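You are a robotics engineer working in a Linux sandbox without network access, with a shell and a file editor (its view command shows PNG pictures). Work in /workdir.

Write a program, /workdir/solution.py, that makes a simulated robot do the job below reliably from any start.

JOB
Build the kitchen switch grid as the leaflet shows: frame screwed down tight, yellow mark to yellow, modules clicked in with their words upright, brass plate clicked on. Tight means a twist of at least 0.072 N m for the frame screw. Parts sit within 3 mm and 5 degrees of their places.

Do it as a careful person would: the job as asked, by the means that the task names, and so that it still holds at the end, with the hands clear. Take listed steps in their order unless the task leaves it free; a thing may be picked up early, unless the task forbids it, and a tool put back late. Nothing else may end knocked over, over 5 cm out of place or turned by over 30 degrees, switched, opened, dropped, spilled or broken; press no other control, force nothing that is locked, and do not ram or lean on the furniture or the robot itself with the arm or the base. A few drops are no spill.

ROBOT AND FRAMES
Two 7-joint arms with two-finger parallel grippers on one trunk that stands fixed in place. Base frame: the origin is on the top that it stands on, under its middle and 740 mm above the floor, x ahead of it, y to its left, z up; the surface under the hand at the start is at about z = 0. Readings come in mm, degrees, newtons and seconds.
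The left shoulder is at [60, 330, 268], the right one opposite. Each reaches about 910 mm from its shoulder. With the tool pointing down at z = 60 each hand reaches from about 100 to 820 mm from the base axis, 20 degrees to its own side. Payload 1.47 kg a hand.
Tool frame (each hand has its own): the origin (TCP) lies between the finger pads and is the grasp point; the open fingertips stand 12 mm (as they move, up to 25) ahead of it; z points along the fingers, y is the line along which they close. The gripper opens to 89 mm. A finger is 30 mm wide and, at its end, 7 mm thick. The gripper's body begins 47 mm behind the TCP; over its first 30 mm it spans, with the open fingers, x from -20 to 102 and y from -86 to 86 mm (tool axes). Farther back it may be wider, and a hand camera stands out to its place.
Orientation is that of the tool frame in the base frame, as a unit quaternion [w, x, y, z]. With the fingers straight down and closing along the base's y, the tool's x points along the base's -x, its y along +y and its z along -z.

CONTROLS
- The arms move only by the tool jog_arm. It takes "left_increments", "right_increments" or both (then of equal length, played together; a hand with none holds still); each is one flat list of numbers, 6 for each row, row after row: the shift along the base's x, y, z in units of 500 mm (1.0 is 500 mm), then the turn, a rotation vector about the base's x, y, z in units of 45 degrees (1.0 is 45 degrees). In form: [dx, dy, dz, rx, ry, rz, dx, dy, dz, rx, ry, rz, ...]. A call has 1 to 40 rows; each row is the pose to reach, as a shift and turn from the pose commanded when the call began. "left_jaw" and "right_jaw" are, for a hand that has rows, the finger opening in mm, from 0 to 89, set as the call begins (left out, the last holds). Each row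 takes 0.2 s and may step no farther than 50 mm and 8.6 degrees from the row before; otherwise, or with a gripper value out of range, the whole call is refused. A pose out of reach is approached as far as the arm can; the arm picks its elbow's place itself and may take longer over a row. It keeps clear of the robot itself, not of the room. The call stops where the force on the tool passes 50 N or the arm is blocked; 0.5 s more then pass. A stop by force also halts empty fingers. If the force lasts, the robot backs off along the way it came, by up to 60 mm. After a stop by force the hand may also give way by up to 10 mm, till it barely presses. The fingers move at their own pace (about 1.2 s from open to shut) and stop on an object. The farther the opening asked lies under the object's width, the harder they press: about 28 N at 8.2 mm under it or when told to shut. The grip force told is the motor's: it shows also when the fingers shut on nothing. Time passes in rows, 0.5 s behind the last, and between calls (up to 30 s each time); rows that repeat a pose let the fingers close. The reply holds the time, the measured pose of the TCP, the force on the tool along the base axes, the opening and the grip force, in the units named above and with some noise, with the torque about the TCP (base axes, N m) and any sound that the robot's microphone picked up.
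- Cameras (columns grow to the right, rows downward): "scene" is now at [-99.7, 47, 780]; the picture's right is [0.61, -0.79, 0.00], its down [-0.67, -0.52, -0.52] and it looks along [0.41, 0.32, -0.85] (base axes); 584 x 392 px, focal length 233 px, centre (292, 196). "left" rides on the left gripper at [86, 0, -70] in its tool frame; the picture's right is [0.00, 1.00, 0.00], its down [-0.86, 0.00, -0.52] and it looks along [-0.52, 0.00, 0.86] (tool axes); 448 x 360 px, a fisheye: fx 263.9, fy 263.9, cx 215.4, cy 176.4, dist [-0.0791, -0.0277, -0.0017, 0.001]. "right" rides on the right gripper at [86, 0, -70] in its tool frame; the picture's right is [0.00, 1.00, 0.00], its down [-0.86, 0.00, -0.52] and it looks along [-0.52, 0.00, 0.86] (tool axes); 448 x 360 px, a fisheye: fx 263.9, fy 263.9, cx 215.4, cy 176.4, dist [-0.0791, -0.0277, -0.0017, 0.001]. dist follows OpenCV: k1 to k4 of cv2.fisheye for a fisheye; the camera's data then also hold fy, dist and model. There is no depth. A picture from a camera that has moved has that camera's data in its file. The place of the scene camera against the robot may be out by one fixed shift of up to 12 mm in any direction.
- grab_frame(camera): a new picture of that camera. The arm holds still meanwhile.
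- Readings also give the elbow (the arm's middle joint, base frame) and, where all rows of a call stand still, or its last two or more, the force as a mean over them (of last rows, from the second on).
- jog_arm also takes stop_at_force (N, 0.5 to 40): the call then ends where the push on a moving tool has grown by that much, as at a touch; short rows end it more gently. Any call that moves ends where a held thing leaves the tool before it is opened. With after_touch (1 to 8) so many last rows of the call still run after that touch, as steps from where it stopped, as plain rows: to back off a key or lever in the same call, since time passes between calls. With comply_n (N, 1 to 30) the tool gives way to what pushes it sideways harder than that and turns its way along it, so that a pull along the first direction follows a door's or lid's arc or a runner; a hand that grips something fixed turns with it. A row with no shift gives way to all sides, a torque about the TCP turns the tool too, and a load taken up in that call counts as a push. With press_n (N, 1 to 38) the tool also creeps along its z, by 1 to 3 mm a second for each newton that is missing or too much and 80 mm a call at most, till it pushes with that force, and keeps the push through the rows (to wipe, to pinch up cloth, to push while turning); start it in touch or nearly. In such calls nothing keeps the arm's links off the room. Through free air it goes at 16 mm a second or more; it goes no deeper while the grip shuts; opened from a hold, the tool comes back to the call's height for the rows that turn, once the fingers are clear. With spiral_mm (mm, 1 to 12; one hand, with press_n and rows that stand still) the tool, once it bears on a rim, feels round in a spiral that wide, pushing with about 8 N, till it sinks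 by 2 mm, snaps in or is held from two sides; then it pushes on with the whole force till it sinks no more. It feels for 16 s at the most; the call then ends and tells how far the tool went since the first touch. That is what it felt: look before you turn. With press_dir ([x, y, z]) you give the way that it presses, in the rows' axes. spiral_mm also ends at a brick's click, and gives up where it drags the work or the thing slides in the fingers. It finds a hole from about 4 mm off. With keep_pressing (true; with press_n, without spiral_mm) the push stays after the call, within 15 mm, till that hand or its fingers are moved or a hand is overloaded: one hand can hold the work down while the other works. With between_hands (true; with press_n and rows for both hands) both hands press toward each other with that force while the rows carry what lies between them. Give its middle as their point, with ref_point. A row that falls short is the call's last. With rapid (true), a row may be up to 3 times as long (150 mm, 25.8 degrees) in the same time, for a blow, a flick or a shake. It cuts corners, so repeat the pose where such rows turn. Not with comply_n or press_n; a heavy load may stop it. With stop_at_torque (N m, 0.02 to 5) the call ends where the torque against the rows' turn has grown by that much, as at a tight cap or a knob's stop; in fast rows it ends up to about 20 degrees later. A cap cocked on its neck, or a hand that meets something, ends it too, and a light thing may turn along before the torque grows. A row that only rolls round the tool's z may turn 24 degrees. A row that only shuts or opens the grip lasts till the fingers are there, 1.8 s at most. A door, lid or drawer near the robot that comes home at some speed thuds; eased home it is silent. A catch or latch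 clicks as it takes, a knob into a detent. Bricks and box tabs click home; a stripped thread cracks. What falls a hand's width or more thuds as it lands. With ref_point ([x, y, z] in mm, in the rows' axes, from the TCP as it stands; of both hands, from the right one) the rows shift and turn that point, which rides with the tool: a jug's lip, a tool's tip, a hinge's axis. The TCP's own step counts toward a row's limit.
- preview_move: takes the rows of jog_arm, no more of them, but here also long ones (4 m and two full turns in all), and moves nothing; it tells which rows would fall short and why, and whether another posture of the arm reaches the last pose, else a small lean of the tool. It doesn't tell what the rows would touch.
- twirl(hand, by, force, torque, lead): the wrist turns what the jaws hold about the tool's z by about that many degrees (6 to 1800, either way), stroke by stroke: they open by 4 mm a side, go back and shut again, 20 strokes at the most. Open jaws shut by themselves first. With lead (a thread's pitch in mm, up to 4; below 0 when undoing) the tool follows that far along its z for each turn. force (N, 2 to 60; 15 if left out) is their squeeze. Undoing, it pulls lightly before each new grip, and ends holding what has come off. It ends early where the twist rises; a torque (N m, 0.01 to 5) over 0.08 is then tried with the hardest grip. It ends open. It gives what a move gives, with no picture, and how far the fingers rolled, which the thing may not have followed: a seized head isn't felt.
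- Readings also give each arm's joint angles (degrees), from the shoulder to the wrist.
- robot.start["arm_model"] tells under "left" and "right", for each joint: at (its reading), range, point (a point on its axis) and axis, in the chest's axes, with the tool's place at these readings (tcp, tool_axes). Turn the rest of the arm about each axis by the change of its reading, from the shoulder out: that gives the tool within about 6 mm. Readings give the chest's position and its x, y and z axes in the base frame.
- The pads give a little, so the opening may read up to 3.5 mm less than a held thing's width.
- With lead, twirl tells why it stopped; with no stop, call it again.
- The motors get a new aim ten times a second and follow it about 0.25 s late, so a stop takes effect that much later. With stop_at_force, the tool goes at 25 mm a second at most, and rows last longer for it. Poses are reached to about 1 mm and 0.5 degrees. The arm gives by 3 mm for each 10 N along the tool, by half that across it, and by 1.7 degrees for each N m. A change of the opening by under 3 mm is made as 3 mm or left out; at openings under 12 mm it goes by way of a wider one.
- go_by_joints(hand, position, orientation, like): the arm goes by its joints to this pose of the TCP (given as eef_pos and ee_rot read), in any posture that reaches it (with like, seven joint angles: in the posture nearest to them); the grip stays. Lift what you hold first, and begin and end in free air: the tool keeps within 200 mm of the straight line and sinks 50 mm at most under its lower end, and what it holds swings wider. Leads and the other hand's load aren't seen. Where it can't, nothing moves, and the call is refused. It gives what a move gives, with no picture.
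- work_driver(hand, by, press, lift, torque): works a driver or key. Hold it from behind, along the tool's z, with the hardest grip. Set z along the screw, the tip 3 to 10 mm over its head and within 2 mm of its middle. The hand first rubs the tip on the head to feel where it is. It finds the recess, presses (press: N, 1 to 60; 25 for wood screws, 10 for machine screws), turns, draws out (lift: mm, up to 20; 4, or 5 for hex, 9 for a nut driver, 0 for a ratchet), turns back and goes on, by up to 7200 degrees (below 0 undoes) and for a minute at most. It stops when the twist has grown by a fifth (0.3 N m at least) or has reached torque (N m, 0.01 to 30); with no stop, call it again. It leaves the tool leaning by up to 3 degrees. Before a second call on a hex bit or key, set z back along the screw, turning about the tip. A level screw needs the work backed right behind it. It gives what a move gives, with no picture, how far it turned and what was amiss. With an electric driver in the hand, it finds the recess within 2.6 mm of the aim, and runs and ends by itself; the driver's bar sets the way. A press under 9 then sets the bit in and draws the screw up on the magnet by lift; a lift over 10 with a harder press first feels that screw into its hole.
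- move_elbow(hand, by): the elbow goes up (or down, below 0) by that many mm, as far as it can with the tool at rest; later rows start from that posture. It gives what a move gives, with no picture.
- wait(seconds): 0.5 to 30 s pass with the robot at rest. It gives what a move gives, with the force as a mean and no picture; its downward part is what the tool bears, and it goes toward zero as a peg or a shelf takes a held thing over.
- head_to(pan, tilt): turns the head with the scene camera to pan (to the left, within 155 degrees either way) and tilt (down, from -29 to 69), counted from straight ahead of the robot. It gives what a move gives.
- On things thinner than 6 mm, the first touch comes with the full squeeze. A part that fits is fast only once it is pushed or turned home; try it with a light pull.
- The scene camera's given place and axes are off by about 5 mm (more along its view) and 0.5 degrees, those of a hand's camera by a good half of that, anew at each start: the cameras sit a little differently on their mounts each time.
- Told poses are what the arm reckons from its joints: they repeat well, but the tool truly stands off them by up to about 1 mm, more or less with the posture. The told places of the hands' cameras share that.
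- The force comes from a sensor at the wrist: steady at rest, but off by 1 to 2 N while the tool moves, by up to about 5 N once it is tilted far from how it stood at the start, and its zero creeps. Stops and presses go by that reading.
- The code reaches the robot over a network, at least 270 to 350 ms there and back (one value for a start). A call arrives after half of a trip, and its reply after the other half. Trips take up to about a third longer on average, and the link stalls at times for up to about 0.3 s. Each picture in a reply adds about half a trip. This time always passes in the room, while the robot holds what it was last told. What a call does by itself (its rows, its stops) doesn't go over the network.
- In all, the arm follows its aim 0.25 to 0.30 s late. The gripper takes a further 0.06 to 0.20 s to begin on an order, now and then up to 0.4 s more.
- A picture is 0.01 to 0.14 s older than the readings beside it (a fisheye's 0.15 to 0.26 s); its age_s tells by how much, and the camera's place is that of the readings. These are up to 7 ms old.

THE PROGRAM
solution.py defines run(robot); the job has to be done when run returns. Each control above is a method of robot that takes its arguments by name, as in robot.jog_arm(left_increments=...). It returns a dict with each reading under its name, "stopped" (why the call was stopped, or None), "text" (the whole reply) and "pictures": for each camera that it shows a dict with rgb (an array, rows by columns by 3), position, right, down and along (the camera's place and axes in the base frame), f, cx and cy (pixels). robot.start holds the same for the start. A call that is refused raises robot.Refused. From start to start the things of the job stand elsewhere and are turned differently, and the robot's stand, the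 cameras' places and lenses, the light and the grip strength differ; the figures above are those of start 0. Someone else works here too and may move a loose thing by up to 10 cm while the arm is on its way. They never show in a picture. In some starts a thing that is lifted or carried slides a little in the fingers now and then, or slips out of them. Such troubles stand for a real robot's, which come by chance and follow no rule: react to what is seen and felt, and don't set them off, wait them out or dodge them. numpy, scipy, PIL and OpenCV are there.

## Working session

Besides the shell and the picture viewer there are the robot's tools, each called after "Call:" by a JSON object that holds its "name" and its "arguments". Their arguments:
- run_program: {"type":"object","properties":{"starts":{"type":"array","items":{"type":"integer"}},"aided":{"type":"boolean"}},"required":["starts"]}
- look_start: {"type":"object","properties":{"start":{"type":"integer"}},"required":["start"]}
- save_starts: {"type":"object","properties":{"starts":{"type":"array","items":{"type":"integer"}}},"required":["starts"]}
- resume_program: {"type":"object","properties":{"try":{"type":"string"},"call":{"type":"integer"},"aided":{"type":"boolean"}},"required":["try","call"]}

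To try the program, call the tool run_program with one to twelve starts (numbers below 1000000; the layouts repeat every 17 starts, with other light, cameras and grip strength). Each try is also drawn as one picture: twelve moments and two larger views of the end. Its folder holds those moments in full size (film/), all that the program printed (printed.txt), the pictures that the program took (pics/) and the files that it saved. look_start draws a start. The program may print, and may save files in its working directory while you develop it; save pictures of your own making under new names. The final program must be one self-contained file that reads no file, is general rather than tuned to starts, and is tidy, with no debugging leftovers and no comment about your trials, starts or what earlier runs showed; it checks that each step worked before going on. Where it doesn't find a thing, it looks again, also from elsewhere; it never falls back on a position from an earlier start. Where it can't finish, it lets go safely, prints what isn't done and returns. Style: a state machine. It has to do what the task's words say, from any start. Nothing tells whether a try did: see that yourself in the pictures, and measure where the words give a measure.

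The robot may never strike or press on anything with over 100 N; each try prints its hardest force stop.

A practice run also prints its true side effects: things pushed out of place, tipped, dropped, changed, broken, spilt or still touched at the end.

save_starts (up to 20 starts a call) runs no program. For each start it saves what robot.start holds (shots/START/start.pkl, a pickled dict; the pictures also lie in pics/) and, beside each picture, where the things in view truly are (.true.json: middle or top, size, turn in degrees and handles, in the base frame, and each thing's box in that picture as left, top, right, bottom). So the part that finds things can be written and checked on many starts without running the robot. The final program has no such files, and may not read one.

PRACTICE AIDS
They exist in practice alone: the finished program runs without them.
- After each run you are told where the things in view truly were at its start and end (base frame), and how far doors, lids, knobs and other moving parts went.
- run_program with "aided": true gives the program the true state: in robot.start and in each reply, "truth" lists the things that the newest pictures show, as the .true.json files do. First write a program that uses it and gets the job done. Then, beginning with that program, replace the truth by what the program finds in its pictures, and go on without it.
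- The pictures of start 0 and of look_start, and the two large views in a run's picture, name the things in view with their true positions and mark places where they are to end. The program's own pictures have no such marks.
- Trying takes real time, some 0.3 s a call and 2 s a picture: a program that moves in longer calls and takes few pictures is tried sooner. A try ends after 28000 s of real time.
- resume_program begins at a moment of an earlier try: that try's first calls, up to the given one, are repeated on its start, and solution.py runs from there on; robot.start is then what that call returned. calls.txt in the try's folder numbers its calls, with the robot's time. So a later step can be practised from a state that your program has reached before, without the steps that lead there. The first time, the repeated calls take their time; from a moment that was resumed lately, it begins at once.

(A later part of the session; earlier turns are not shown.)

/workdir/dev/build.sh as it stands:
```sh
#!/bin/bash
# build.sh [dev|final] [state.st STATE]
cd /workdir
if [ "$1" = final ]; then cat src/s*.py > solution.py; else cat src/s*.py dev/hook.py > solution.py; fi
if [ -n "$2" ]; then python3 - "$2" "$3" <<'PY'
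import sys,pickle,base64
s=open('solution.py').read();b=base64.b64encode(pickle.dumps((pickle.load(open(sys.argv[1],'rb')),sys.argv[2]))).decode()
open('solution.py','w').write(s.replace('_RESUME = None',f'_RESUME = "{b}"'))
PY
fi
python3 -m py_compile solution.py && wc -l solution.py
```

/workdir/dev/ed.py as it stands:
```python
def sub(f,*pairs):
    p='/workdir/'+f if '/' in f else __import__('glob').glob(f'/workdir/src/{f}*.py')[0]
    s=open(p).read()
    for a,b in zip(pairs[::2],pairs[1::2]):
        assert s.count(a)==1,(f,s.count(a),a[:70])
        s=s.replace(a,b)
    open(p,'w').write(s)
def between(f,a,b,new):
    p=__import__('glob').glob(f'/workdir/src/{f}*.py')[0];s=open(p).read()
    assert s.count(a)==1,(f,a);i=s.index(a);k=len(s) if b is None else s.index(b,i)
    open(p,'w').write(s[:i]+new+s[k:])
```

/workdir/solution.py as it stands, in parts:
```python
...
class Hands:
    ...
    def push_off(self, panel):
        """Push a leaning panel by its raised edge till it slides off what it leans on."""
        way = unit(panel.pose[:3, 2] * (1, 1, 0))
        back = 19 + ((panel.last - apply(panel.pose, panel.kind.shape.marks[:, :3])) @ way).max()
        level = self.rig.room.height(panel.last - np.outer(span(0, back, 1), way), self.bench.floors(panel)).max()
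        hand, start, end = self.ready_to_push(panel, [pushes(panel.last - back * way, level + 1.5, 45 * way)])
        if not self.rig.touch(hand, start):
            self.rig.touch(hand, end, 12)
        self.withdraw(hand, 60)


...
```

Call:
{"name": "resume_program", "arguments": {"try": "040_start93", "call": 59, "aided": true}}

```text
start 93: the program ran to its end; ended at 241 s after 24 calls; force stops 0; side effects: gs frame is still touched; picture: runs/045_start93/film.png
truly, at the start (base frame, mm): grid frame middle [768.0, 67.0, 28.0], turned -159.0 degrees; frame screw middle [305.0, -46.0, 3.0], turned 89.0 degrees; frame screw middle [322.0, 63.0, 3.0], turned -89.0 degrees; oven switch middle [282.0, 177.0, 13.0], turned 171.0 degrees; hob switch middle [389.0, -184.0, 13.0], turned -93.0 degrees; fridge switch middle [406.0, 136.0, 13.0], turned 97.0 degrees; neon indicator middle [231.0, -147.0, 13.0], turned -141.0 degrees; fuse module middle [603.0, 87.0, 12.0], turned -15.0 degrees; fuse module middle [506.0, 130.0, 12.0], turned -163.0 degrees; brass cover plate middle [820.0, -203.0, 27.0], turned 179.0 degrees; screw block middle [335.0, -115.0, 10.0], turned 180.0 degrees; leaflet middle [458.0, -350.0, 133.0], turned -176.0 degrees; cross screwdriver middle [127.0, 1.0, 15.0], turned -108.0 degrees
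truly, at the end (base frame, mm): grid frame middle [693.0, -12.0, 89.0], turned 180.0 degrees; frame screw middle [305.0, -46.0, 3.0], turned 89.0 degrees; frame screw middle [322.0, 63.0, 3.0], turned -89.0 degrees; oven switch middle [282.0, 177.0, 13.0], turned 171.0 degrees; hob switch middle [389.0, -184.0, 13.0], turned -93.0 degrees; fridge switch middle [406.0, 136.0, 13.0], turned 97.0 degrees; neon indicator middle [231.0, -147.0, 13.0], turned -141.0 degrees; fuse module middle [603.0, 87.0, 12.0], turned -15.0 degrees; fuse module middle [506.0, 130.0, 12.0], turned -163.0 degrees; brass cover plate middle [820.0, -203.0, 27.0], turned 179.0 degrees; batten rest middle [819.0, 79.0, 11.0], turned -166.0 degrees; batten rest middle [820.0, -203.0, 11.0], turned 179.0 degrees; screw block middle [335.0, -115.0, 10.0], turned 180.0 degrees; leaflet middle [458.0, -350.0, 133.0], turned -176.0 degrees
PICK: no hand gets at the frame
Not done: frame not fitted, left screw not fitted, right screw not fitted, oven switch not fitted, hob switch not fitted, fridge switch not fitted, neon not fitted, middle fuse not fitted, right fuse not fitted, brass plate not fitted, left screw not tight, right screw not tight
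sim 241.0 calls 24
```

```bash
cd /workdir/dev && python - <<'EOF'
from ed import *
sub('s60','level + 1.5, 45 * way)','level + 1.5, 38 * way)')
EOF
cd ..; dev/build.sh final; awk 'length>120 {print FILENAME":"FNR": "length": "$0}' src/s*.py; python -m pyflakes solution.py 2>&1 | head; python - <<'EOF'
import ast,re,collections
s=open('/workdir/solution.py').read();t=ast.parse(s)
names=collections.Counter(re.findall(r'[A-Za-z_]\w*',s))
for n in ast.walk(t):
    if isinstance(n,(ast.FunctionDef,ast.ClassDef)) and names[n.name]<2: print('unused def',n.name)
    if isinstance(n,ast.Name) and isinstance(n.ctx,ast.Store) and names[n.id]<2: print('unused',n.id)
    if isinstance(n,ast.Attribute) and isinstance(n.ctx,ast.Store) and names[n.attr]<2: print('unused attr',n.attr)
    if isinstance(n,ast.FunctionDef):
        used={x.id for x in ast.walk(n) if isinstance(x,ast.Name) and isinstance(x.ctx,ast.Load)}
        for a in n.args.args:
            if a.arg not in used and a.arg!='self': print('unused arg',n.name,a.arg)
        for x in ast.walk(n):
            if isinstance(x,ast.Name) and isinstance(x.ctx,ast.Store) and x.id not in used and x.id!='_': print('unused local',n.name,x.id)
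EOF
grep -n "#" solution.py | grep -v "# ------" | cut -c1-170
```

```text
2185 solution.py
src/s20_rig.py:137: 123:                 value = np.min([value, np.where(reached, 164 - np.abs(q[:, 6]), -99), 2 * (arm.limits[3, 1] - 5 - q[:, 3]),
src/s40_things.py:141: 121:              Rest(shift(z=22), 180, holds + pinches(shift(z=22), 'shift', 26, (42,), 12, LEANS, across=(0, 24), yaw=90)),
src/s50_bench.py:102: 121:                           [slab(66, 36, 0, 24), slab(36, 66, 0, 24), slab(55, 55, 0, 24), ((-100, -25, 0), (0, 25, 50))])
src/s50_bench.py:217: 122:             tables = [TableMap([view], self.room, FLOORS, shift(*point[:2], SCREW.level), 36, 36, 0.75) for view in views]
src/s50_bench.py:218: 123:             return self.lying_screws(thing, tables, 5, np.linalg.norm((tables[0].points - point)[..., :2], axis=2) < 16)[0]
src/s50_bench.py:310: 123:             found = [(apply(T, (0, 0, thing.kind.middle)), T, rest) for _, T, rest in self.candidates(thing, views, table)]
src/s50_bench.py:311: 123:             for middle, T, rest in [entry for entry in found if count == len(searches) or not thing.doubted(entry[0])][:3]:
src/s60_hands.py:224: 121:         T = bench.measure_held(thing, [bench.snap(giver), bench.snap(taker)], False)[1] @ rig.tool(giver) @ thing.in_hand
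src/s80_job.py:51: 121:         undone += [f'{thing.name} not tight' for thing in self.things if thing.kind is SCREW and thing not in self.tight]
python3.13: No module named pyflakes
unused def find_box
unused def secure
unused def recover
unused def give_up
105:# Balls (link, x, y, z, radius) that fill the right arm standing straight up; the left mirrors it.
223:SELF_GAP = 10.0    # between parts of the robot
224:ROOM_GAP = 22.0    # between a travelling arm and the things on the table
226:# Postures for the arm that is not needed; the last ones turn its shoulder housing away.
290:        self.pit = dict.fromkeys(HANDS)     # the pose of the open box, for a hand whose load could fall into it
291:        # A hand camera's told pose is off by a shift in the base frame and by a small pose on its mount.
322:    # -- clearances
327:        tips = np.outer(radii < 6, Z)    # they may go down to what a thing lies on
364:    # -- long moves, by the joints
496:    # -- short moves, in a straight line
565:EDGE = 0.035       # step in log brightness per pixel that counts as half an edge
811:        # How far what stands 1 mm over the plane seems to be shifted on it.
851:    tool: np.ndarray    # the tool's pose in the thing's frame
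854:    use: str            # 'fit' the thing from this grip, 'pass' it to the other hand, or only 'shift' it
861:    pose: np.ndarray    # at yaw 0
862:    period: int         # of its yaw
870:    bulk: list          # boxes that hold it
871:    holds: list         # grips to fit it from
872:    rests: list         # the usual one first
873:    spot: float         # radius of its patch of colour
874:    middle: float       # z of that patch
875:    level: float        # height at which the patch shows best on a map
876:    sure: float         # likeness that proves it in a close picture
877:    girths: tuple = ()  # ranges of widths at which the fingers hold it well enough to shift it
878:    slack: float = 2.0  # by how much a planned grip's width may be off
879:    falls: tuple = ()   # orientations in which it may lean on something
891:    seat: tuple = None              # its place on the frame
892:    boss: tuple = None              # how the tint of a module's rocker, lens or carrier differs from its face
893:    pose: np.ndarray = None         # where it lies or sits, if that is known
895:    last: np.ndarray = None         # the point where it was seen or held last
896:    home: np.ndarray = None         # where it was first picked up
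899:    in_hand: np.ndarray = None      # its pose in the tool's frame
900:    misses: int = 0                 # troubles since a hand took it
901:    tries: tuple = ()               # the places where the hands have gone for it in vain
902:    failed: tuple = ()              # the (hand, grip, place) of grips that have not worked
967:STEEP = 0.24       # sine of the least slope of a driver that sticks in something
986:             Rest(face_down, 180, on_face), Rest(face_down @ turn(X, -8), 360, on_face)]    # the last: on its rocker
1035:FRAME_HEIGHT = 62.0     # of its top face, seated on the box
1041:FLOORS = ('box', 'block', 'frame', 'frame rest', 'brass plate', 'brass plate rest')    # what a thing may fall on
1051:# Colours against the bare table, in log units: brightness, red less green, green less blue; and their spread.
1056:ROCKER, LENS, CARRIER = (6, 0, 0), (0, 4, -4), (-6, 0, 0)      # lighter, redder, darker
1149:        if table.cell < 1:    # from close by, what does not glint anywhere is rather a shadow
1202:    # -- the fixed things
1251:    # -- the loose things
1332:                lifts.append(23 - T[2, 3])    # its tip stands in the box, through a window
1410:    # -- held things
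1466:        if kind is not SCREW or over_assembly and thing.misses:    # a screw is too small to be sought without need
1483:RAKE = 60.0        # how far a thing that is hemmed in gets pushed
1484:HOVER = 75.0       # how far back along the fingers a hand stands to look before it takes a thing
1514:    # -- planning
1553:            for i in np.argsort(risks - worth, kind='stable')[:15]:    # low and over the bare table, if it may be
1589:        merit[np.linalg.norm((points - thing.last)[:, :2], axis=1) < 30] = -999    # there it lay badly
1598:    # -- doing
1659:            views = views * (thing.kind in (SCREW, DRIVER)) + [self.bench.snap(hand)]    # one view may mislead on these
1685:        if thing.kind is DRIVER and axis[2] > STEEP:    # draw it out of where it may stick
1797:TIGHT = 0.2        # N m; well over the 0.072 that is asked and far from harming the thread
1798:PITCH = 0.7        # of the screws
1799:SNAPPED = 6.5      # a module that has not snapped in yet stands higher than this over its seat
1927:        for lead in (PITCH, PITCH / 10, PITCH / 10, PITCH / 10):    # lower down the fingers would meet the frame
2014:MOST_TROUBLES, MOST_TURNS = 16, 70     # in one step of the leaflet
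2100:            thing.rest = None    # it lies on the modules, from where it is pushed into place
```

```bash
cd /workdir && wc -l src/*.py solution.py && awk 'length>120{print FILENAME":"FNR": "$0}' src/*.py
```

```text
    96 src/s00_head.py
   122 src/s10_arm.py
   342 src/s20_rig.py
   284 src/s30_sight.py
   238 src/s40_things.py
   396 src/s50_bench.py
   314 src/s60_hands.py
   199 src/s70_fit.py
   194 src/s80_job.py
  2185 solution.py
  4370 total
src/s20_rig.py:137:                 value = np.min([value, np.where(reached, 164 - np.abs(q[:, 6]), -99), 2 * (arm.limits[3, 1] - 5 - q[:, 3]),
src/s40_things.py:141:              Rest(shift(z=22), 180, holds + pinches(shift(z=22), 'shift', 26, (42,), 12, LEANS, across=(0, 24), yaw=90)),
src/s50_bench.py:102:                           [slab(66, 36, 0, 24), slab(36, 66, 0, 24), slab(55, 55, 0, 24), ((-100, -25, 0), (0, 25, 50))])
src/s50_bench.py:217:             tables = [TableMap([view], self.room, FLOORS, shift(*point[:2], SCREW.level), 36, 36, 0.75) for view in views]
src/s50_bench.py:218:             return self.lying_screws(thing, tables, 5, np.linalg.norm((tables[0].points - point)[..., :2], axis=2) < 16)[0]
src/s50_bench.py:310:             found = [(apply(T, (0, 0, thing.kind.middle)), T, rest) for _, T, rest in self.candidates(thing, views, table)]
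src/s50_bench.py:311:             for middle, T, rest in [entry for entry in found if count == len(searches) or not thing.doubted(entry[0])][:3]:
src/s60_hands.py:224:         T = bench.measure_held(thing, [bench.snap(giver), bench.snap(taker)], False)[1] @ rig.tool(giver) @ thing.in_hand
src/s80_job.py:51:         undone += [f'{thing.name} not tight' for thing in self.things if thing.kind is SCREW and thing not in self.tight]
```

```bash
cd /workdir && cat src/s80_job.py; cat dev/build.sh; cat dev/ed.py
```

```text
# ---------------------------------------------------------------- the state machine

class State(Enum):
    FIND_BOX = auto()
    SURVEY = auto()
    NEXT = auto()
    FIND = auto()
    PICK = auto()
    HAND_OVER = auto()
    SHIFT = auto()
    RAKE = auto()
    FIT = auto()
    SECURE = auto()
    PUT_BACK = auto()
    RECOVER = auto()
    GIVE_UP = auto()
    CLEAR = auto()
    END = auto()


MOST_TROUBLES, MOST_TURNS = 16, 70     # in one step of the leaflet


class Job:
    """Each state is a method that does its part, checks it and names the next state."""

    def __init__(self, robot):
        self.rig = Rig(robot)
        self.things = leaflet_steps()
        self.bench = Bench(self.rig, self.things)
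        self.hands = Hands(self.rig, self.bench)
        self.fitter = Fitter(self.rig, self.bench, self.hands)
        self.thing = self.trouble = None
        self.troubles, self.turns, self.surveyed, self.tight = 0, 0, False, []

    def run(self, state=State.FIND_BOX):
        while state is not State.END:
            try:
                state = getattr(self, state.name.lower())()
            except Trouble as trouble:
                print(f'{state.name}: {trouble}')
                self.trouble, self.troubles = trouble, self.troubles + 1
                state = {State.GIVE_UP: State.CLEAR, State.CLEAR: State.END}.get(
                    state, State.RECOVER if self.troubles < MOST_TROUBLES else State.GIVE_UP)
        self.report()

    def report(self):
        undone = [f'{thing.name} not fitted' for thing in self.things if not thing.done and thing.kind is not DRIVER]
        undone += [f'{thing.name} not tight' for thing in self.things if thing.kind is SCREW and thing not in self.tight]
        undone += [f'{thing.name} not put back' for thing in self.things if thing.kind is DRIVER and self.astray(thing)]
        print('Not done: ' + ', '.join(undone) if undone else 'The switch grid is built.')

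    @staticmethod
    def astray(tool):
        if tool.home is None or tool.pose is None:
            return tool.home is not None
        return np.linalg.norm(tool.last - apply(tool.home, (0, 0, tool.kind.middle))) > 30 \
            or tool.pose[:3, 2] @ tool.home[:3, 2] < np.cos(np.radians(15))

    def find_box(self):
        for pan, tilt in ((None, None), (0, 58), (35, 58), (-35, 58), (0, 40)):
            if pan is not None:
                self.rig.call('head_to', pan=pan, tilt=tilt)
            if self.bench.spot_box(self.bench.snap('scene')):
                return State.SURVEY
        raise Trouble('the box and the leaflet are not in sight')

    def survey(self):
        bench, views = self.bench, []
        for hand in HANDS:
            ahead = heading(bench.box[:3, 3] - self.rig.arms[hand].foot)
            for yaw, tilt in ((-110, 0), (-30, -5), (40, 5), (110, -10)):
                views += bench.look(apply(bench.box, (0, 0, 45)), 215, tilt, (ahead + yaw, ahead + 0.7 * yaw), (hand,))
        views += bench.sweep()
        bench.calibrate(views)
        bench.survey(views)
        self.surveyed = True
        return State.NEXT

    def next(self):
        """Choose what to do from how the first unfinished thing lies or is held."""
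        thing = next((thing for thing in self.things
                      if not thing.done or thing.kind is DRIVER and self.astray(thing)), None)
        if thing is not self.thing:
            self.thing, self.troubles, self.turns = thing, 0, 0
        self.turns += 1
        if thing is None:
            return State.CLEAR
        if self.turns > MOST_TURNS:
            return State.GIVE_UP
        if thing.hand is None:
            if thing.pose is not None and thing.rest is None:
                return State.SECURE
            if thing.pose is None:
                return State.FIND
            return State.RAKE if thing.tries_at(thing.last) % 3 == 2 else State.PICK
        if thing.grip.use == 'shift':
            return State.SHIFT
        if thing.grip.use == 'pass':
            return State.PUT_BACK if thing.done else State.HAND_OVER
        return State.HAND_OVER if thing.done else State.FIT

    def find(self):
        thing = self.thing
        self.bench.find(thing)
        if thing.kind is PLATE and np.linalg.norm(thing.last - apply(self.bench.frame, thing.seat)) < 45:
            thing.rest = None    # it lies on the modules, from where it is pushed into place
        return State.NEXT

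    def pick(self):
        self.hands.pick(self.thing)
        return State.NEXT

    def hand_over(self):
        self.hands.hand_over(self.thing)
        return State.NEXT

    def shift(self):
        self.hands.set_aside(self.thing)
        return State.NEXT

    def rake(self):
        thing = self.thing
        thing.home = thing.pose if thing.home is None else thing.home
        thing.tries += (thing.last,)
        try:
            if thing.kind not in PANELS:
                self.hands.rake(thing)
            elif thing.pose[2, 2] < np.cos(np.radians(12)):
                self.hands.push_off(thing)
        finally:
            self.bench.forget(thing)
        return State.NEXT

    def fit(self):
        thing, fitter = self.thing, self.fitter
        if thing.kind is DRIVER:
            for screw in self.things:
                if screw.kind is SCREW and screw not in self.tight:
                    fitter.tighten(thing, screw)
                    self.tight.append(screw)
        else:
            {FRAME: fitter.frame, SCREW: fitter.screw, MODULE: fitter.module, PLATE: fitter.plate}[thing.kind](thing)
        thing.done = thing.kind not in (SCREW, PLATE)
        return State.NEXT

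    def secure(self):
        """Fasten a screw or the plate, which the hand has only put in place."""
        (self.fitter.run_down if self.thing.kind is SCREW else self.fitter.press_plate)(self.thing)
        self.thing.done = True
        return State.NEXT

    def put_back(self):
        self.hands.put_back(self.thing)
        return State.NEXT

    def recover(self):
        """Get the hands free, and see whether the thing is still in them."""
        rig, thing = self.rig, self.thing
        if not self.surveyed:
            return State.FIND_BOX
        rig.call('wait', seconds=0.5)
        thing.misses += 1
        if thing.hand and not self.hands.holds(thing):
            self.hands.let_go(thing)
        for hand in HANDS:
            rig.ease(hand)
            rig.aim[hand] = rig.tool(hand)
            if min(rig.room_gap(hand, None)[0], rig.arm_gap(hand, None)[0]) < 12:
                rig.jog(hand, rig.tool(hand) @ shift(z=-45), 15)
        if thing.hand and (isinstance(self.trouble, Askew) or thing.misses % 3 == 0):
            return State.SHIFT
        if thing.rest and thing.doubted(thing.last):
            self.bench.forget(thing)
        elif isinstance(self.trouble, HemmedIn):
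            return State.RAKE
        return State.NEXT

    def give_up(self):
        """Put down what is held."""
        if self.thing and self.hands.holds(self.thing):
            self.hands.set_aside(self.thing)
        return State.CLEAR

    def clear(self):
        for hand in HANDS:
            self.rig.park(hand, self.rig.joints(OTHER[hand]))
        return State.END


def run(robot):
    Job(robot).run()
#!/bin/bash
# build.sh [dev|final] [state.st STATE]
cd /workdir
if [ "$1" = final ]; then cat src/s*.py > solution.py; else cat src/s*.py dev/hook.py > solution.py; fi
if [ -n "$2" ]; then python3 - "$2" "$3" <<'PY'
import sys,pickle,base64
s=open('solution.py').read();b=base64.b64encode(pickle.dumps((pickle.load(open(sys.argv[1],'rb')),sys.argv[2]))).decode()
open('solution.py','w').write(s.replace('_RESUME = None',f'_RESUME = "{b}"'))
PY
fi
python3 -m py_compile solution.py && wc -l solution.py
def sub(f,*pairs):
    p='/workdir/'+f if '/' in f else __import__('glob').glob(f'/workdir/src/{f}*.py')[0]
    s=open(p).read()
    for a,b in zip(pairs[::2],pairs[1::2]):
        assert s.count(a)==1,(f,s.count(a),a[:70])
        s=s.replace(a,b)
    open(p,'w').write(s)
def between(f,a,b,new):
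    p=__import__('glob').glob(f'/workdir/src/{f}*.py')[0];s=open(p).read()
    assert s.count(a)==1,(f,a);i=s.index(a);k=len(s) if b is None else s.index(b,i)
    open(p,'w').write(s[:i]+new+s[k:])
```

```bash
cd /workdir && cat src/s00_head.py src/s10_arm.py src/s20_rig.py
```

```text
"""Builds the kitchen switch grid: frame, two screws, six modules, brass plate.

Screws, modules and the driver lie on their sides, so one hand picks each up and hands it
to the other, which takes it end-on and fits it from above.  Lengths are in mm, angles in
degrees.  The box frame has x along a row of modules and y toward the yellow mark.
"""
import copy
import itertools
import re
from dataclasses import dataclass, replace
from enum import Enum, auto

import cv2
import numpy as np
from scipy.spatial.transform import Rotation

HANDS = ('left', 'right')
OTHER = {'left': 'right', 'right': 'left'}
X, Y, Z = np.eye(3)


class Trouble(Exception):
    """A step did not work out; the state machine decides what to do about it."""


class Refusal(Trouble):
    """A move cannot be made, though another one might."""


class Askew(Trouble):
    """A thing lies so badly in the fingers that it has to be taken anew."""


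class HemmedIn(Trouble):
    """A thing lies where the fingers cannot get round it."""


# ---------------------------------------------------------------- poses (4 x 4 matrices)

def unit(v):
    v = np.asarray(v, float)
    return v / (np.linalg.norm(v, axis=-1, keepdims=True) + 1e-12)


def pose(position=(0, 0, 0), axes=None):
    T = np.eye(4)
    T[:3, 3] = position
    if axes is not None:
        T[:3, :3] = axes
    return T


def shift(x=0.0, y=0.0, z=0.0):
    return pose((x, y, z))


def turn(axis, degrees):
    return pose(axes=cv2.Rodrigues(unit(axis) * np.radians(degrees))[0])


def flat(x, y, yaw, z=0.0):
    return shift(x, y, z) @ turn(Z, yaw)


def inverse(T):
    return pose(-T[:3, :3].T @ T[:3, 3], T[:3, :3].T)


def apply(T, points):
    return np.asarray(points, float) @ T[:3, :3].T + T[:3, 3]


def heading(v):
    return float(np.degrees(np.arctan2(v[1], v[0])))


def wrap(degrees, period=360.0):
    return (degrees + period / 2) % period - period / 2


def turn_between(A, B):
    """Rotation vector in degrees, about the base axes, that takes pose A to pose B."""
    return np.degrees(Rotation.from_matrix(B[:3, :3] @ A[:3, :3].T).as_rotvec())


def apart(A, B):
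    return np.linalg.norm(A[:3, 3] - B[:3, 3]), np.linalg.norm(turn_between(A, B))


def down(position, yaw, tilt=0.0):
    """Tool pointing down with its camera looking along yaw; tilt leans the fingers that way."""
    return flat(*position[:2], yaw, position[2]) @ turn(Y, 180 - tilt)


def span(low, high, step):
    return np.arange(low, high + step / 2, step)


# ---------------------------------------------------------------- the robot's own shape

def chain(link, a, b, radius, count):
    return [(link, *p, radius) for p in np.linspace(a, b, count)]


# Balls (link, x, y, z, radius) that fill the right arm standing straight up; the left mirrors it.
ARM_BALLS = np.array(
    chain(0, (0, 0, 20), (0, 0, 140), 50, 4) + chain(1, (0, 0, 185), (0, 0, 268), 50, 3)
    + chain(2, (0, 72, 268), (0, 80, 385), 48, 4) + chain(2, (0, 40, 385), (0, 0, 385), 46, 2)
    + chain(2, (0, 0, 425), (0, 0, 465), 46, 2) + chain(3, (5, 0, 505), (52, 0, 561), 46, 3)
    + chain(4, (52, -68, 561), (-25, -72, 695), 46, 4) + chain(4, (-25, -35, 695), (-25, 0, 700), 43, 2)
    + chain(5, (-25, 0, 745), (-25, 0, 785), 42, 2) + chain(5, (-25, -35, 825), (-25, -62, 903), 36, 3)
    + chain(6, (-25, -5, 903), (-60, 10, 903), 42, 2) + chain(6, (-101, 0, 890), (-101, 0, 980), 42, 4))
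CAMERA = pose((86.3, 0, -69.9), np.transpose([(0, 1, 0), (-0.8557, 0, -0.5175), (-0.5175, 0, 0.8557)]))


def camera_pose(picture):
    axes = np.transpose([picture[axis] for axis in ('right', 'down', 'along')])
    return pose(picture['position'], Rotation.from_matrix(axes).as_matrix())


def finger_reach(opening):
    """How far the fingertips stand ahead of the TCP."""
    return float(np.interp(opening, (0, 20, 34, 45, 60, 75, 89), (23.6, 24.4, 24, 22.8, 20.2, 16.5, 11.4)))


def hand_balls(opening):
    """Balls (x, y, z, radius) in the tool frame that fill the gripper and its camera."""
    tip, half = finger_reach(opening), opening / 2
    balls = [(0, y, z, r) for y, z, r in ((0, -135, 42), (-18, -112, 38), (18, -112, 38), (0, -75, 26),
                                          (-32, -78, 26), (32, -78, 26))]
    balls += [(86, 0, -70, 21), (70, 0, -100, 14), (50, 0, -125, 14)]
    for side in (-1, 1):
        balls += [(x, side * (half + 3.5), tip - 3.5, 3.5) for x in (-11.5, -6, 0, 6, 11.5)]
        balls += [(x, side * (half + 5.5), tip - z, 5.5) for x in (-9.5, 0, 9.5) for z in (14, 25, 36)]
        balls += [(x, side * (half + out), tip - z, 12) for x in (-6, 6)
                  for out, z in ((14, 50), (28, 60), (26 - half / 4, 80))]
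    return np.array(balls, float)


POST_BALLS = np.array([(0, 0, 20, 52), (0, 0, 60, 40), (45, 0, 95, 28), (10, 0, 100, 32)]
                      + [(*p, 24) for p in np.linspace((0, 0, 130), (-150, 0, 760), 20)], float)


class Arm:
    """Kinematics of one arm, for many postures at once."""

    def __init__(self, model, chest):
        self.limits = np.array(model['range'], float)
        self.points = np.array(model['point']) + chest
        self.axes = unit(model['axis'])
        self.tool = pose(np.array(model['tcp']) + chest,
                         Rotation.from_matrix(np.transpose(model['tool_axes'])).as_matrix())
        upright = self.links(-np.array([model['at']], float))[0]
        self.points = np.array([apply(T, p) for T, p in zip(upright, self.points)])
        self.axes = np.array([T[:3, :3] @ a for T, a in zip(upright, self.axes)])
        self.tool = upright[7] @ self.tool
        self.foot = self.points[0] * (1, 1, 0)
        self.sense = np.sign(self.axes.sum(1))

    def links(self, q):
        """Motion of the foot and the seven links away from the upright posture."""
        a = np.radians(q)[..., None, None]
        K = np.cross(np.eye(3), self.axes[:, None, :])
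        R = np.eye(3) + np.sin(a) * K + (1 - np.cos(a)) * (K @ K)
        T = np.tile(np.eye(4), (len(q), 8, 1, 1))
        T[:, 1:, :3, :3] = R
        T[:, 1:, :3, 3] = self.points - np.einsum('njab,jb->nja', R, self.points)
        for j in range(2, 8):
            T[:, j] = T[:, j - 1] @ T[:, j]
        return T

    def tcp(self, q):
        return self.links(np.array([q], float))[0, 7] @ self.tool

    def path(self, q):
        """The places of the TCP for an array of postures."""
        return (self.links(q.reshape(-1, 7))[:, 7] @ self.tool)[:, :3, 3].reshape(*q.shape[:-1], 3)

    def solve(self, goals, start=None, swing=0.0):
        """Joint angles for the tool poses, and which of them are reached within the limits."""
        goals = np.asarray(goals)
        if start is None:
            out = goals[:, :3, 3] - 200 * goals[:, :3, 2] - self.foot
            q = np.tile([0, -15, swing, 130, 0, 65, 0.0], (len(goals), 1))
            q[:, 0] = np.degrees(np.arctan2(out[:, 1], out[:, 0])) * self.sense[0] - 0.8 * swing
            now = self.links(q)[:, 7] @ self.tool
            x = np.einsum('nab,na->nb', now[:, :3, :3], goals[:, :3, 0])
            q[:, 6] = np.degrees(np.arctan2(x[:, 1], x[:, 0])) * self.sense[6]
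        else:
            q = np.array(np.broadcast_to(start, (len(goals), 7)), float)
        for _ in range(22):
            T = self.links(q)
            now = T[:, 7] @ self.tool
            axes = np.einsum('njab,jb->nja', T[:, :7, :3, :3], self.axes)
            points = np.einsum('njab,jb->nja', T[:, :7, :3, :3], self.points) + T[:, :7, :3, 3]
            twist = Rotation.from_matrix(goals[:, :3, :3] @ now[:, :3, :3].transpose(0, 2, 1)).as_rotvec()
            error = np.c_[goals[:, :3, 3] - now[:, :3, 3], 200 * twist]
            J = np.concatenate([np.cross(axes, now[:, None, :3, 3] - points), 200 * axes], 2)
            J[:, 2] = 0
            step = J @ np.linalg.solve(J.transpose(0, 2, 1) @ J + 60 * np.eye(6), error[..., None])
            step = np.degrees(step[..., 0])
            q += step / np.maximum(1, np.abs(step).max(1, keepdims=True) / 25)
            q[:, 1::2] = np.clip(q[:, 1::2], self.limits[1::2, 0] + (3, 28, 3), self.limits[1::2, 1] - 3)
        if start is None:
            q[:, ::2] = wrap(q[:, ::2])
        return q, (np.linalg.norm(error, axis=1) < 0.7) & (np.abs(q[:, ::2]) < 168).all(1)

    def balls(self, q, opening, load=None):
        """Centres, radii and link numbers of the balls of arm, gripper (7) and load (8)."""
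        T = self.links(np.atleast_2d(q))
        hand = hand_balls(opening)
        link = np.r_[ARM_BALLS[:, 0], [7] * len(hand)]
        if load is not None:
            hand, link = np.r_[hand, load], np.r_[link, [8] * len(load)]
        centres = np.r_[ARM_BALLS[:, 1:4] * (1, self.sense[0], 1) + self.foot, apply(self.tool, hand[:, :3])]
        T = T[:, np.minimum(link, 7).astype(int)]
        centres = np.einsum('nkab,kb->nka', T[..., :3, :3], centres) + T[..., :3, 3]
        return centres, np.r_[ARM_BALLS[:, 4], hand[:, 3]], link


# ---------------------------------------------------------------- moving the arms

SELF_GAP = 10.0    # between parts of the robot
ROOM_GAP = 22.0    # between a travelling arm and the things on the table

# Postures for the arm that is not needed; the last ones turn its shoulder housing away.
PARKS = np.array([(a, -25, 0, 130, 0, 75, 0) for a in (-30, -10, -50, 10, 30)]
                 + [(s, 0, a - s, 108, 0, 72, 0) for s in (-110, -155, 125) for a in (-25, 0, -45)
                    if abs(a - s) < 165], float)


class Room:
    """The things to keep clear of, as boxes: name -> list of (pose of the middle, half size)."""

    def __init__(self):
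        self.boxes = {}

    def put(self, name, T, boxes):
        self.boxes[name] = [(T @ pose(np.add(low, high) / 2), np.subtract(high, low) / 2) for low, high in boxes]

    def drop(self, name):
        self.boxes.pop(name, None)

    def distance(self, points, skip=(), above=0.0):
        """How far each point is from the nearest box that reaches above some height."""
        nearest = np.full(points.shape[:-1], 999.0)
        for name, boxes in self.boxes.items():
            for T, half in boxes:
                if name in skip or T[2, 3] + np.abs(T[2, :3]) @ half < above:
                    continue
                out = np.abs((points - T[:3, 3]) @ T[:3, :3]) - half
                d = np.linalg.norm(np.maximum(out, 0), axis=-1) + np.minimum(out.max(-1), 0)
                nearest = np.minimum(nearest, d)
        return nearest

    def height(self, points, names):
        """The top of the highest of these level things over or under each point; 0 on the bare table."""
        height = np.zeros(points.shape[:-1])
        for T, half in (box for name in names for box in self.boxes.get(name, ())):
            covered = (np.abs((points - T[:3, 3]) @ T[:3, :3])[..., :2] < half[:2]).all(-1)
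            height = np.maximum(height, covered * (T[2, 3] + half[2]))
        return height


def ball_gap(centres, radii, others, other_radii):
    """Least gap between the balls of each posture and some fixed balls."""
    d2 = (centres ** 2).sum(-1)[..., None] + (others ** 2).sum(-1)[..., None, :] \
        - 2 * centres @ np.swapaxes(others, -1, -2)
    return (np.sqrt(np.maximum(d2, 0)) - radii[:, None] - other_radii).min((-1, -2))


def over_pit(pit, points):
    """From 0 to 1: how nearly what falls from these points comes down on the windows of the box."""
    return np.clip((110 - np.abs(apply(inverse(pit), points)[..., :2]).max(-1)) / 65, 0, 1)


def clicks(reply):
    return bool(re.search('snap|click', reply['text']))


class Rig:
    """The robot's controls, with poses as matrices and paths that keep clear of the room."""

    def __init__(self, robot):
        self.robot, self.now, self.room = robot, robot.start, Room()
        chest = np.array(self.now['chest position'])
        self.arms = {h: Arm(self.now['arm_model'][h], chest) for h in HANDS}
        self.aim = {h: self.tool(h) for h in HANDS}
        self.load = dict.fromkeys(HANDS)
        self.pit = dict.fromkeys(HANDS)     # the pose of the open box, for a hand whose load could fall into it
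        # A hand camera's told pose is off by a shift in the base frame and by a small pose on its mount.
        self.camera_shift = {h: (camera_pose(self.now['pictures'][h]) @ inverse(CAMERA) - self.tool(h))[:3, 3]
                             for h in HANDS}
        self.mounts = {camera: np.eye(4) for camera in (*HANDS, 'scene')}

    def call(self, control, **arguments):
        try:
            reply = getattr(self.robot, control)(**arguments)
        except self.robot.Refused as refusal:
            raise Refusal(f'{control} was refused: {refusal}') from None
        if 'left_eef_pos' in reply:
            self.now = reply
        return reply

    def tool(self, hand):
        w, x, y, z = self.now[hand + '_ee_rot']
        return pose(self.now[hand + '_eef_pos'], Rotation.from_quat([x, y, z, w]).as_matrix())

    def joints(self, hand):
        return np.array(self.now[hand + '_joint angles'], float)

    def width(self, hand):
        return self.now[hand + '_grip_width']

    def nearer_first(self, point):
        return sorted(HANDS, key=lambda hand: np.linalg.norm(self.arms[hand].foot - point))

    def balls(self, hand, q=None, opening=None):
        return self.arms[hand].balls(self.joints(hand) if q is None else q,
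                                     self.width(hand) if opening is None else opening, self.load[hand])

    # -- clearances

    def room_gap(self, hand, q, opening=None, skip=()):
        centres, radii, link = self.balls(hand, q, opening)
        centres, radii = centres[:, link > 2], radii[link > 2]
        tips = np.outer(radii < 6, Z)    # they may go down to what a thing lies on
        return (np.minimum(self.room.distance(centres + 2.5 * tips, skip), (centres + 6 * tips)[..., 2]) - radii).min(1)

    def body_gap(self, hand, q, opening=None):
        """Gap to the post, to the other arm's foot and to the arm's own lower links."""
        centres, radii, link = self.balls(hand, q, opening)
        fixed = np.r_[POST_BALLS, ARM_BALLS[ARM_BALLS[:, 0] < 2, 1:] + np.r_[self.arms[OTHER[hand]].foot, 0]]
        return np.minimum(ball_gap(centres[:, link > 2], radii[link > 2], fixed[:, :3], fixed[:, 3]),
                          ball_gap(centres[:, link > 5], radii[link > 5], centres[:, link < 3], radii[link < 3]))

    def arm_gap(self, hand, q, other_q=None, opening=None):
        centres, radii, link = self.balls(hand, q, opening)
        others, other_radii, _ = self.balls(OTHER[hand], other_q)
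        return ball_gap(centres[:, link > 1], radii[link > 1], others[0], other_radii)

    def postures(self, hand, goals, opening=None, skip=(), gap=4.0, loaded=True):
        """For each run of tool poses (goals[i][j]): joint angles, and their worth (below 0: unfit)."""
        goals = np.asarray(goals)
        arm, load = self.arms[hand], self.load[hand]
        self.load[hand] = load if loaded else None
        best, worth = np.zeros((*goals.shape[:2], 7)), np.full(len(goals), -999.0)
        for swing in (0, 30, -30):
            todo = np.flatnonzero(worth < 8)
            if not len(todo):
                break
            q, run, value = None, [], np.full(len(todo), 25.0)
            for j in range(goals.shape[1]):
                q, reached = arm.solve(goals[todo, j], q, swing)
                value = np.min([value, np.where(reached, 164 - np.abs(q[:, 6]), -99), 2 * (arm.limits[3, 1] - 5 - q[:, 3]),
                                (self.body_gap(hand, q, opening) - SELF_GAP) / 2.5,
                                4 * (self.room_gap(hand, q, opening, skip) - gap)], 0)
                run.append(q)
            better = value > worth[todo] + (3 if swing else 0) * (worth[todo] > 0)
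            best[todo[better]], worth[todo[better]] = np.stack(run, 1)[better], value[better]
        self.load[hand] = load
        return best, worth

    # -- long moves, by the joints

    def leg_is_clear(self, hand, a, b, room_gap):
        q = np.linspace(a, b, 3 + int(np.abs(b - a).max() / 5))
        tcp = self.arms[hand].path(q)
        if (np.linalg.norm(tcp - np.linspace(tcp[0], tcp[-1], len(q)), axis=1).max() > 160
                or tcp[:, 2].min() < min(tcp[0, 2], tcp[-1, 2]) - 25):
            return False
        from_ends = np.linalg.norm(tcp[:, None] - tcp[[0, -1]], axis=2)
        for gap, wanted in ((self.room_gap, room_gap), (self.body_gap, SELF_GAP + 6), (self.arm_gap, SELF_GAP + 12)):
            g = gap(hand, q)
            if (g < np.minimum(wanted, (g[[0, -1]] - 1.5 + 0.04 * from_ends).min(1))).any():
                return False
        return True

    def exposure(self, hand, a, ends):
        """How far the legs from one posture to others carry a small load over the open box."""
        if self.pit[hand] is None:
            return 0
        tcp = self.arms[hand].path(np.linspace(a, ends, 20))
        return (np.linalg.norm(np.gradient(tcp, axis=0), axis=2) * over_pit(self.pit[hand], tcp)).sum(0)

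    def waypoints(self, hand, here, goal):
        """Two postures, followed by free ones through which a way between them may lead."""
        arm, nodes = self.arms[hand], [here, goal]
        ring = [turn(Z, yaw)[:3, 0] for yaw in range(0, 360, 30)]
        for q in (here, goal):
            T = arm.tcp(q)
            moves = [70 * Z, 160 * Z, -70 * T[:3, 2]] + [70 * way + 50 * Z for way in ring[::2]]
            if self.pit[hand] is not None:
                moves += [(apply(self.pit[hand], 150 * way) - T[:3, 3]) * (1, 1, 0) + 25 * Z for way in ring]
            moved, reached = arm.solve([pose(move) @ T for move in moves], q)
            nodes += list(moved[reached])
            nodes += [q + change * joint for joint in np.eye(7)[[0, 1, 3]] for change in (-25, 25)]
        nodes += [np.where(np.arange(7) < first, a, b) for first in (1, 2, 4) for a, b in ((here, goal), (goal, here))]
        nodes += [(azimuth, lean, 0, bend, 0, 180 - lean - bend, (here[6] + goal[6]) / 2)
                  for azimuth in range(-40, 101, 28) for lean, bend in ((-25, 125), (5, 95))]
        nodes = np.array(nodes)
        free = np.min([self.room_gap(hand, nodes), self.body_gap(hand, nodes), self.arm_gap(hand, nodes)], 0)
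        within = (np.abs(nodes - arm.limits.mean(1)) < np.ptp(arm.limits, axis=1) / 2 - 4).all(1)
        return nodes[(free > SELF_GAP + 8) & within | (np.arange(len(nodes)) < 2)]

    def route(self, hand, goal):
        """The cheapest chain of clear joint moves to a posture, or None."""
        here = self.joints(hand)
        if self.pit[hand] is None and self.leg_is_clear(hand, here, goal, ROOM_GAP):
            return [goal]
        nodes = self.waypoints(hand, here, goal)
        cost = np.abs(nodes[:, None] - nodes) @ [1, 1, 0.5, 1, 0.3, 0.3, 0.2] + 40
        frontier, done = [(0, 0, [0])], set()
        while frontier:
            frontier.sort(key=lambda entry: -entry[0])
            _, spent, path = frontier.pop()
            i = path[-1]
            if i in done or i > 0 and not self.leg_is_clear(hand, nodes[path[-2]], nodes[i], ROOM_GAP):
                continue
            if i == 1:
                return list(nodes[path[1:]])
            done.add(i)
            totals = spent + cost[i] + 5 * self.exposure(hand, nodes[i], nodes)
            frontier += [(total + cost[j, 1] * (j != 1), total, path + [j])
                         for j, total in enumerate(totals) if j not in done]
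        return None

    def follow(self, hand, route, splits=3):
        """Go through some postures; a leg that the robot refuses in one piece is made in halves."""
        for q in route:
            T, here = self.arms[hand].tcp(q), self.joints(hand)
            x, y, z, w = Rotation.from_matrix(T[:3, :3]).as_quat().tolist()
            try:
                stopped = self.call('go_by_joints', hand=hand, position=T[:3, 3].tolist(), orientation=[w, x, y, z],
                                    like=q.tolist())['stopped']
            except Refusal:
                if not splits or np.abs(q - here).max() < 20:
                    raise
                self.follow(hand, [(here + q) / 2, q], splits - 1)
                continue
            self.aim[hand] = self.tool(hand)
            if stopped:
                raise Trouble(f'the {hand} arm was stopped on its way: {stopped}')

    def park(self, hand, busy, opening=None):
        """Move this arm to where it leaves most room for the postures 'busy' of the other; tells whether it could."""
        parks = PARKS.copy()
        parks[:, 6] = np.clip(self.joints(hand)[6], -130, 130)
        parks = parks[self.room_gap(hand, parks) > ROOM_GAP]
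        gaps = np.array([self.arm_gap(OTHER[hand], busy, q, opening).min() for q in parks])
        enough = min(70, gaps.max(initial=0) - 4)
        for i in np.argsort(-np.minimum(gaps, enough), kind='stable')[:8]:
            route = [] if np.abs(parks[i] - self.joints(hand)).max() < 12 else self.route(hand, parks[i])
            if route is not None:
                self.follow(hand, route)
                return True
        return False

    def make_room(self, hand, busy, opening):
        """Get the other arm out of this one's way; if it is hemmed in, this one lets it out first."""
        if not self.park(OTHER[hand], busy, opening) and self.park(hand, self.joints(OTHER[hand])):
            self.park(OTHER[hand], busy, opening)

    def travel(self, hand, run, opening=None, together=False):
        """Go to the first of some postures; unless they work together, the other arm makes room for all."""
        run = np.atleast_2d(run)
        if not together and self.arm_gap(hand, run, opening=opening).min() < 45:
            self.make_room(hand, run, opening)
            if self.arm_gap(hand, run, opening=opening).min() < SELF_GAP:
                raise Refusal(f'the other arm cannot make room for the {hand} one')
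        route = self.route(hand, run[0])
        if not route and not together:
            self.make_room(hand, np.r_[run, np.linspace(self.joints(hand), run[0], 8)], opening)
            route = self.route(hand, run[0])
        if not route and not together and self.park(hand, self.joints(OTHER[hand])):
            route = self.route(hand, run[0])
        if not route:
            raise Refusal(f'no clear way for the {hand} arm')
        self.follow(hand, route)

    def reach(self, hand, runs, opening=None, skip=(), gap=4.0, together=False):
        """Travel to the start of the first of several runs of tool poses that the arm can do."""
        q, worth = self.postures(hand, runs, opening, skip, gap)
        if together:
            worth = np.minimum(worth, (self.arm_gap(hand, q[:, 0], opening=opening) - 3 * SELF_GAP) / 4)
        trouble = Refusal(f'out of reach of the {hand} arm')
        for i in np.argsort(-np.minimum(worth, 8), kind='stable')[:4]:
            if worth[i] > 0:
                try:
                    self.travel(hand, q[i], opening, together)
                    return i
                except Refusal as refusal:
                    trouble = refusal
        raise trouble

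    # -- short moves, in a straight line

    def rows(self, hand, goal, step, hold=0):
        start = self.aim[hand]
        way, rotation = goal[:3, 3] - start[:3, 3], turn_between(start, goal)
        count = int(np.clip(np.ceil(max(np.linalg.norm(way) / step, np.linalg.norm(rotation) / 7)), 1, 40 - hold))
        rows = np.outer(np.minimum(np.arange(1, count + hold + 1) / count, 1), np.r_[way / 500, rotation / 45])
        return {hand + '_increments': rows.ravel().tolist()}

    def allows(self, hand, goal):
        """Whether the robot would make this straight move in full."""
        return 'fall short' not in self.call('preview_move', **self.rows(hand, goal, 25))['text']

    def jog(self, hand, goal=None, step=30.0, hold=0, jaw=None, **options):
        goal = self.aim[hand] if goal is None else goal
        if jaw is not None:
            options[hand + '_jaw'] = float(jaw)
        reply = self.call('jog_arm', **self.rows(hand, goal, step, hold), **options)
        missed = reply['stopped'] or 'press_n' in options or apart(goal, self.tool(hand))[0] > 1.5
        self.aim[hand] = self.tool(hand) if missed else goal
        return reply

    def move(self, hand, goal, step=30.0):
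        """A straight move through free air that has to arrive."""
        for _ in range(3):
            reply = self.jog(hand, goal, step, 1)
            off, angle = apart(goal, self.tool(hand))
            if reply['stopped']:
                raise Trouble(f'the {hand} hand was stopped: {reply["stopped"]}')
            if off < 1.5 and angle < 1.2:
                return
            self.aim[hand] = self.tool(hand)
        if off > 4 or angle > 3:
            raise Refusal(f'the {hand} hand falls short by {off:.0f} mm and {angle:.0f} degrees')

    def touch(self, hand, goal, force=3.0, step=2.0):
        """Feel along a straight line; tells whether the hand met something."""
        return bool(self.jog(hand, goal, step, stop_at_force=force)['stopped'])

    def jaws(self, hand, opening):
        self.jog(hand, hold=2, jaw=opening)
        return self.width(hand)

    def press(self, hand, force, rows, give=2.0):
        """Push along the fingers without side load; tells whether something clicked."""
        return clicks(self.jog(hand, hold=rows, press_n=force, comply_n=give))

    def rub(self, hand, radius, force):
        """Go once round a level circle while pressing."""
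        angles = np.radians(span(0, 360, 30))
        rows = np.zeros((len(angles) + 2, 6))
        rows[:-2, :2] = radius / 500 * np.c_[np.cos(angles), np.sin(angles)]
        self.call('jog_arm', **{hand + '_increments': rows.ravel().tolist()}, press_n=force)
        self.aim[hand] = self.tool(hand)

    def ease(self, hand):
        """Take the load off a hand that presses, without moving what it holds."""
        for _ in range(3):
            if np.linalg.norm(self.now[hand + '_force']) < 5:
                return
            self.press(hand, 1, 3, give=1)

    def over(self, hand, goal):
        """How far the tool stands above a pose."""
        return self.tool(hand)[2, 3] - goal[2, 3]
```

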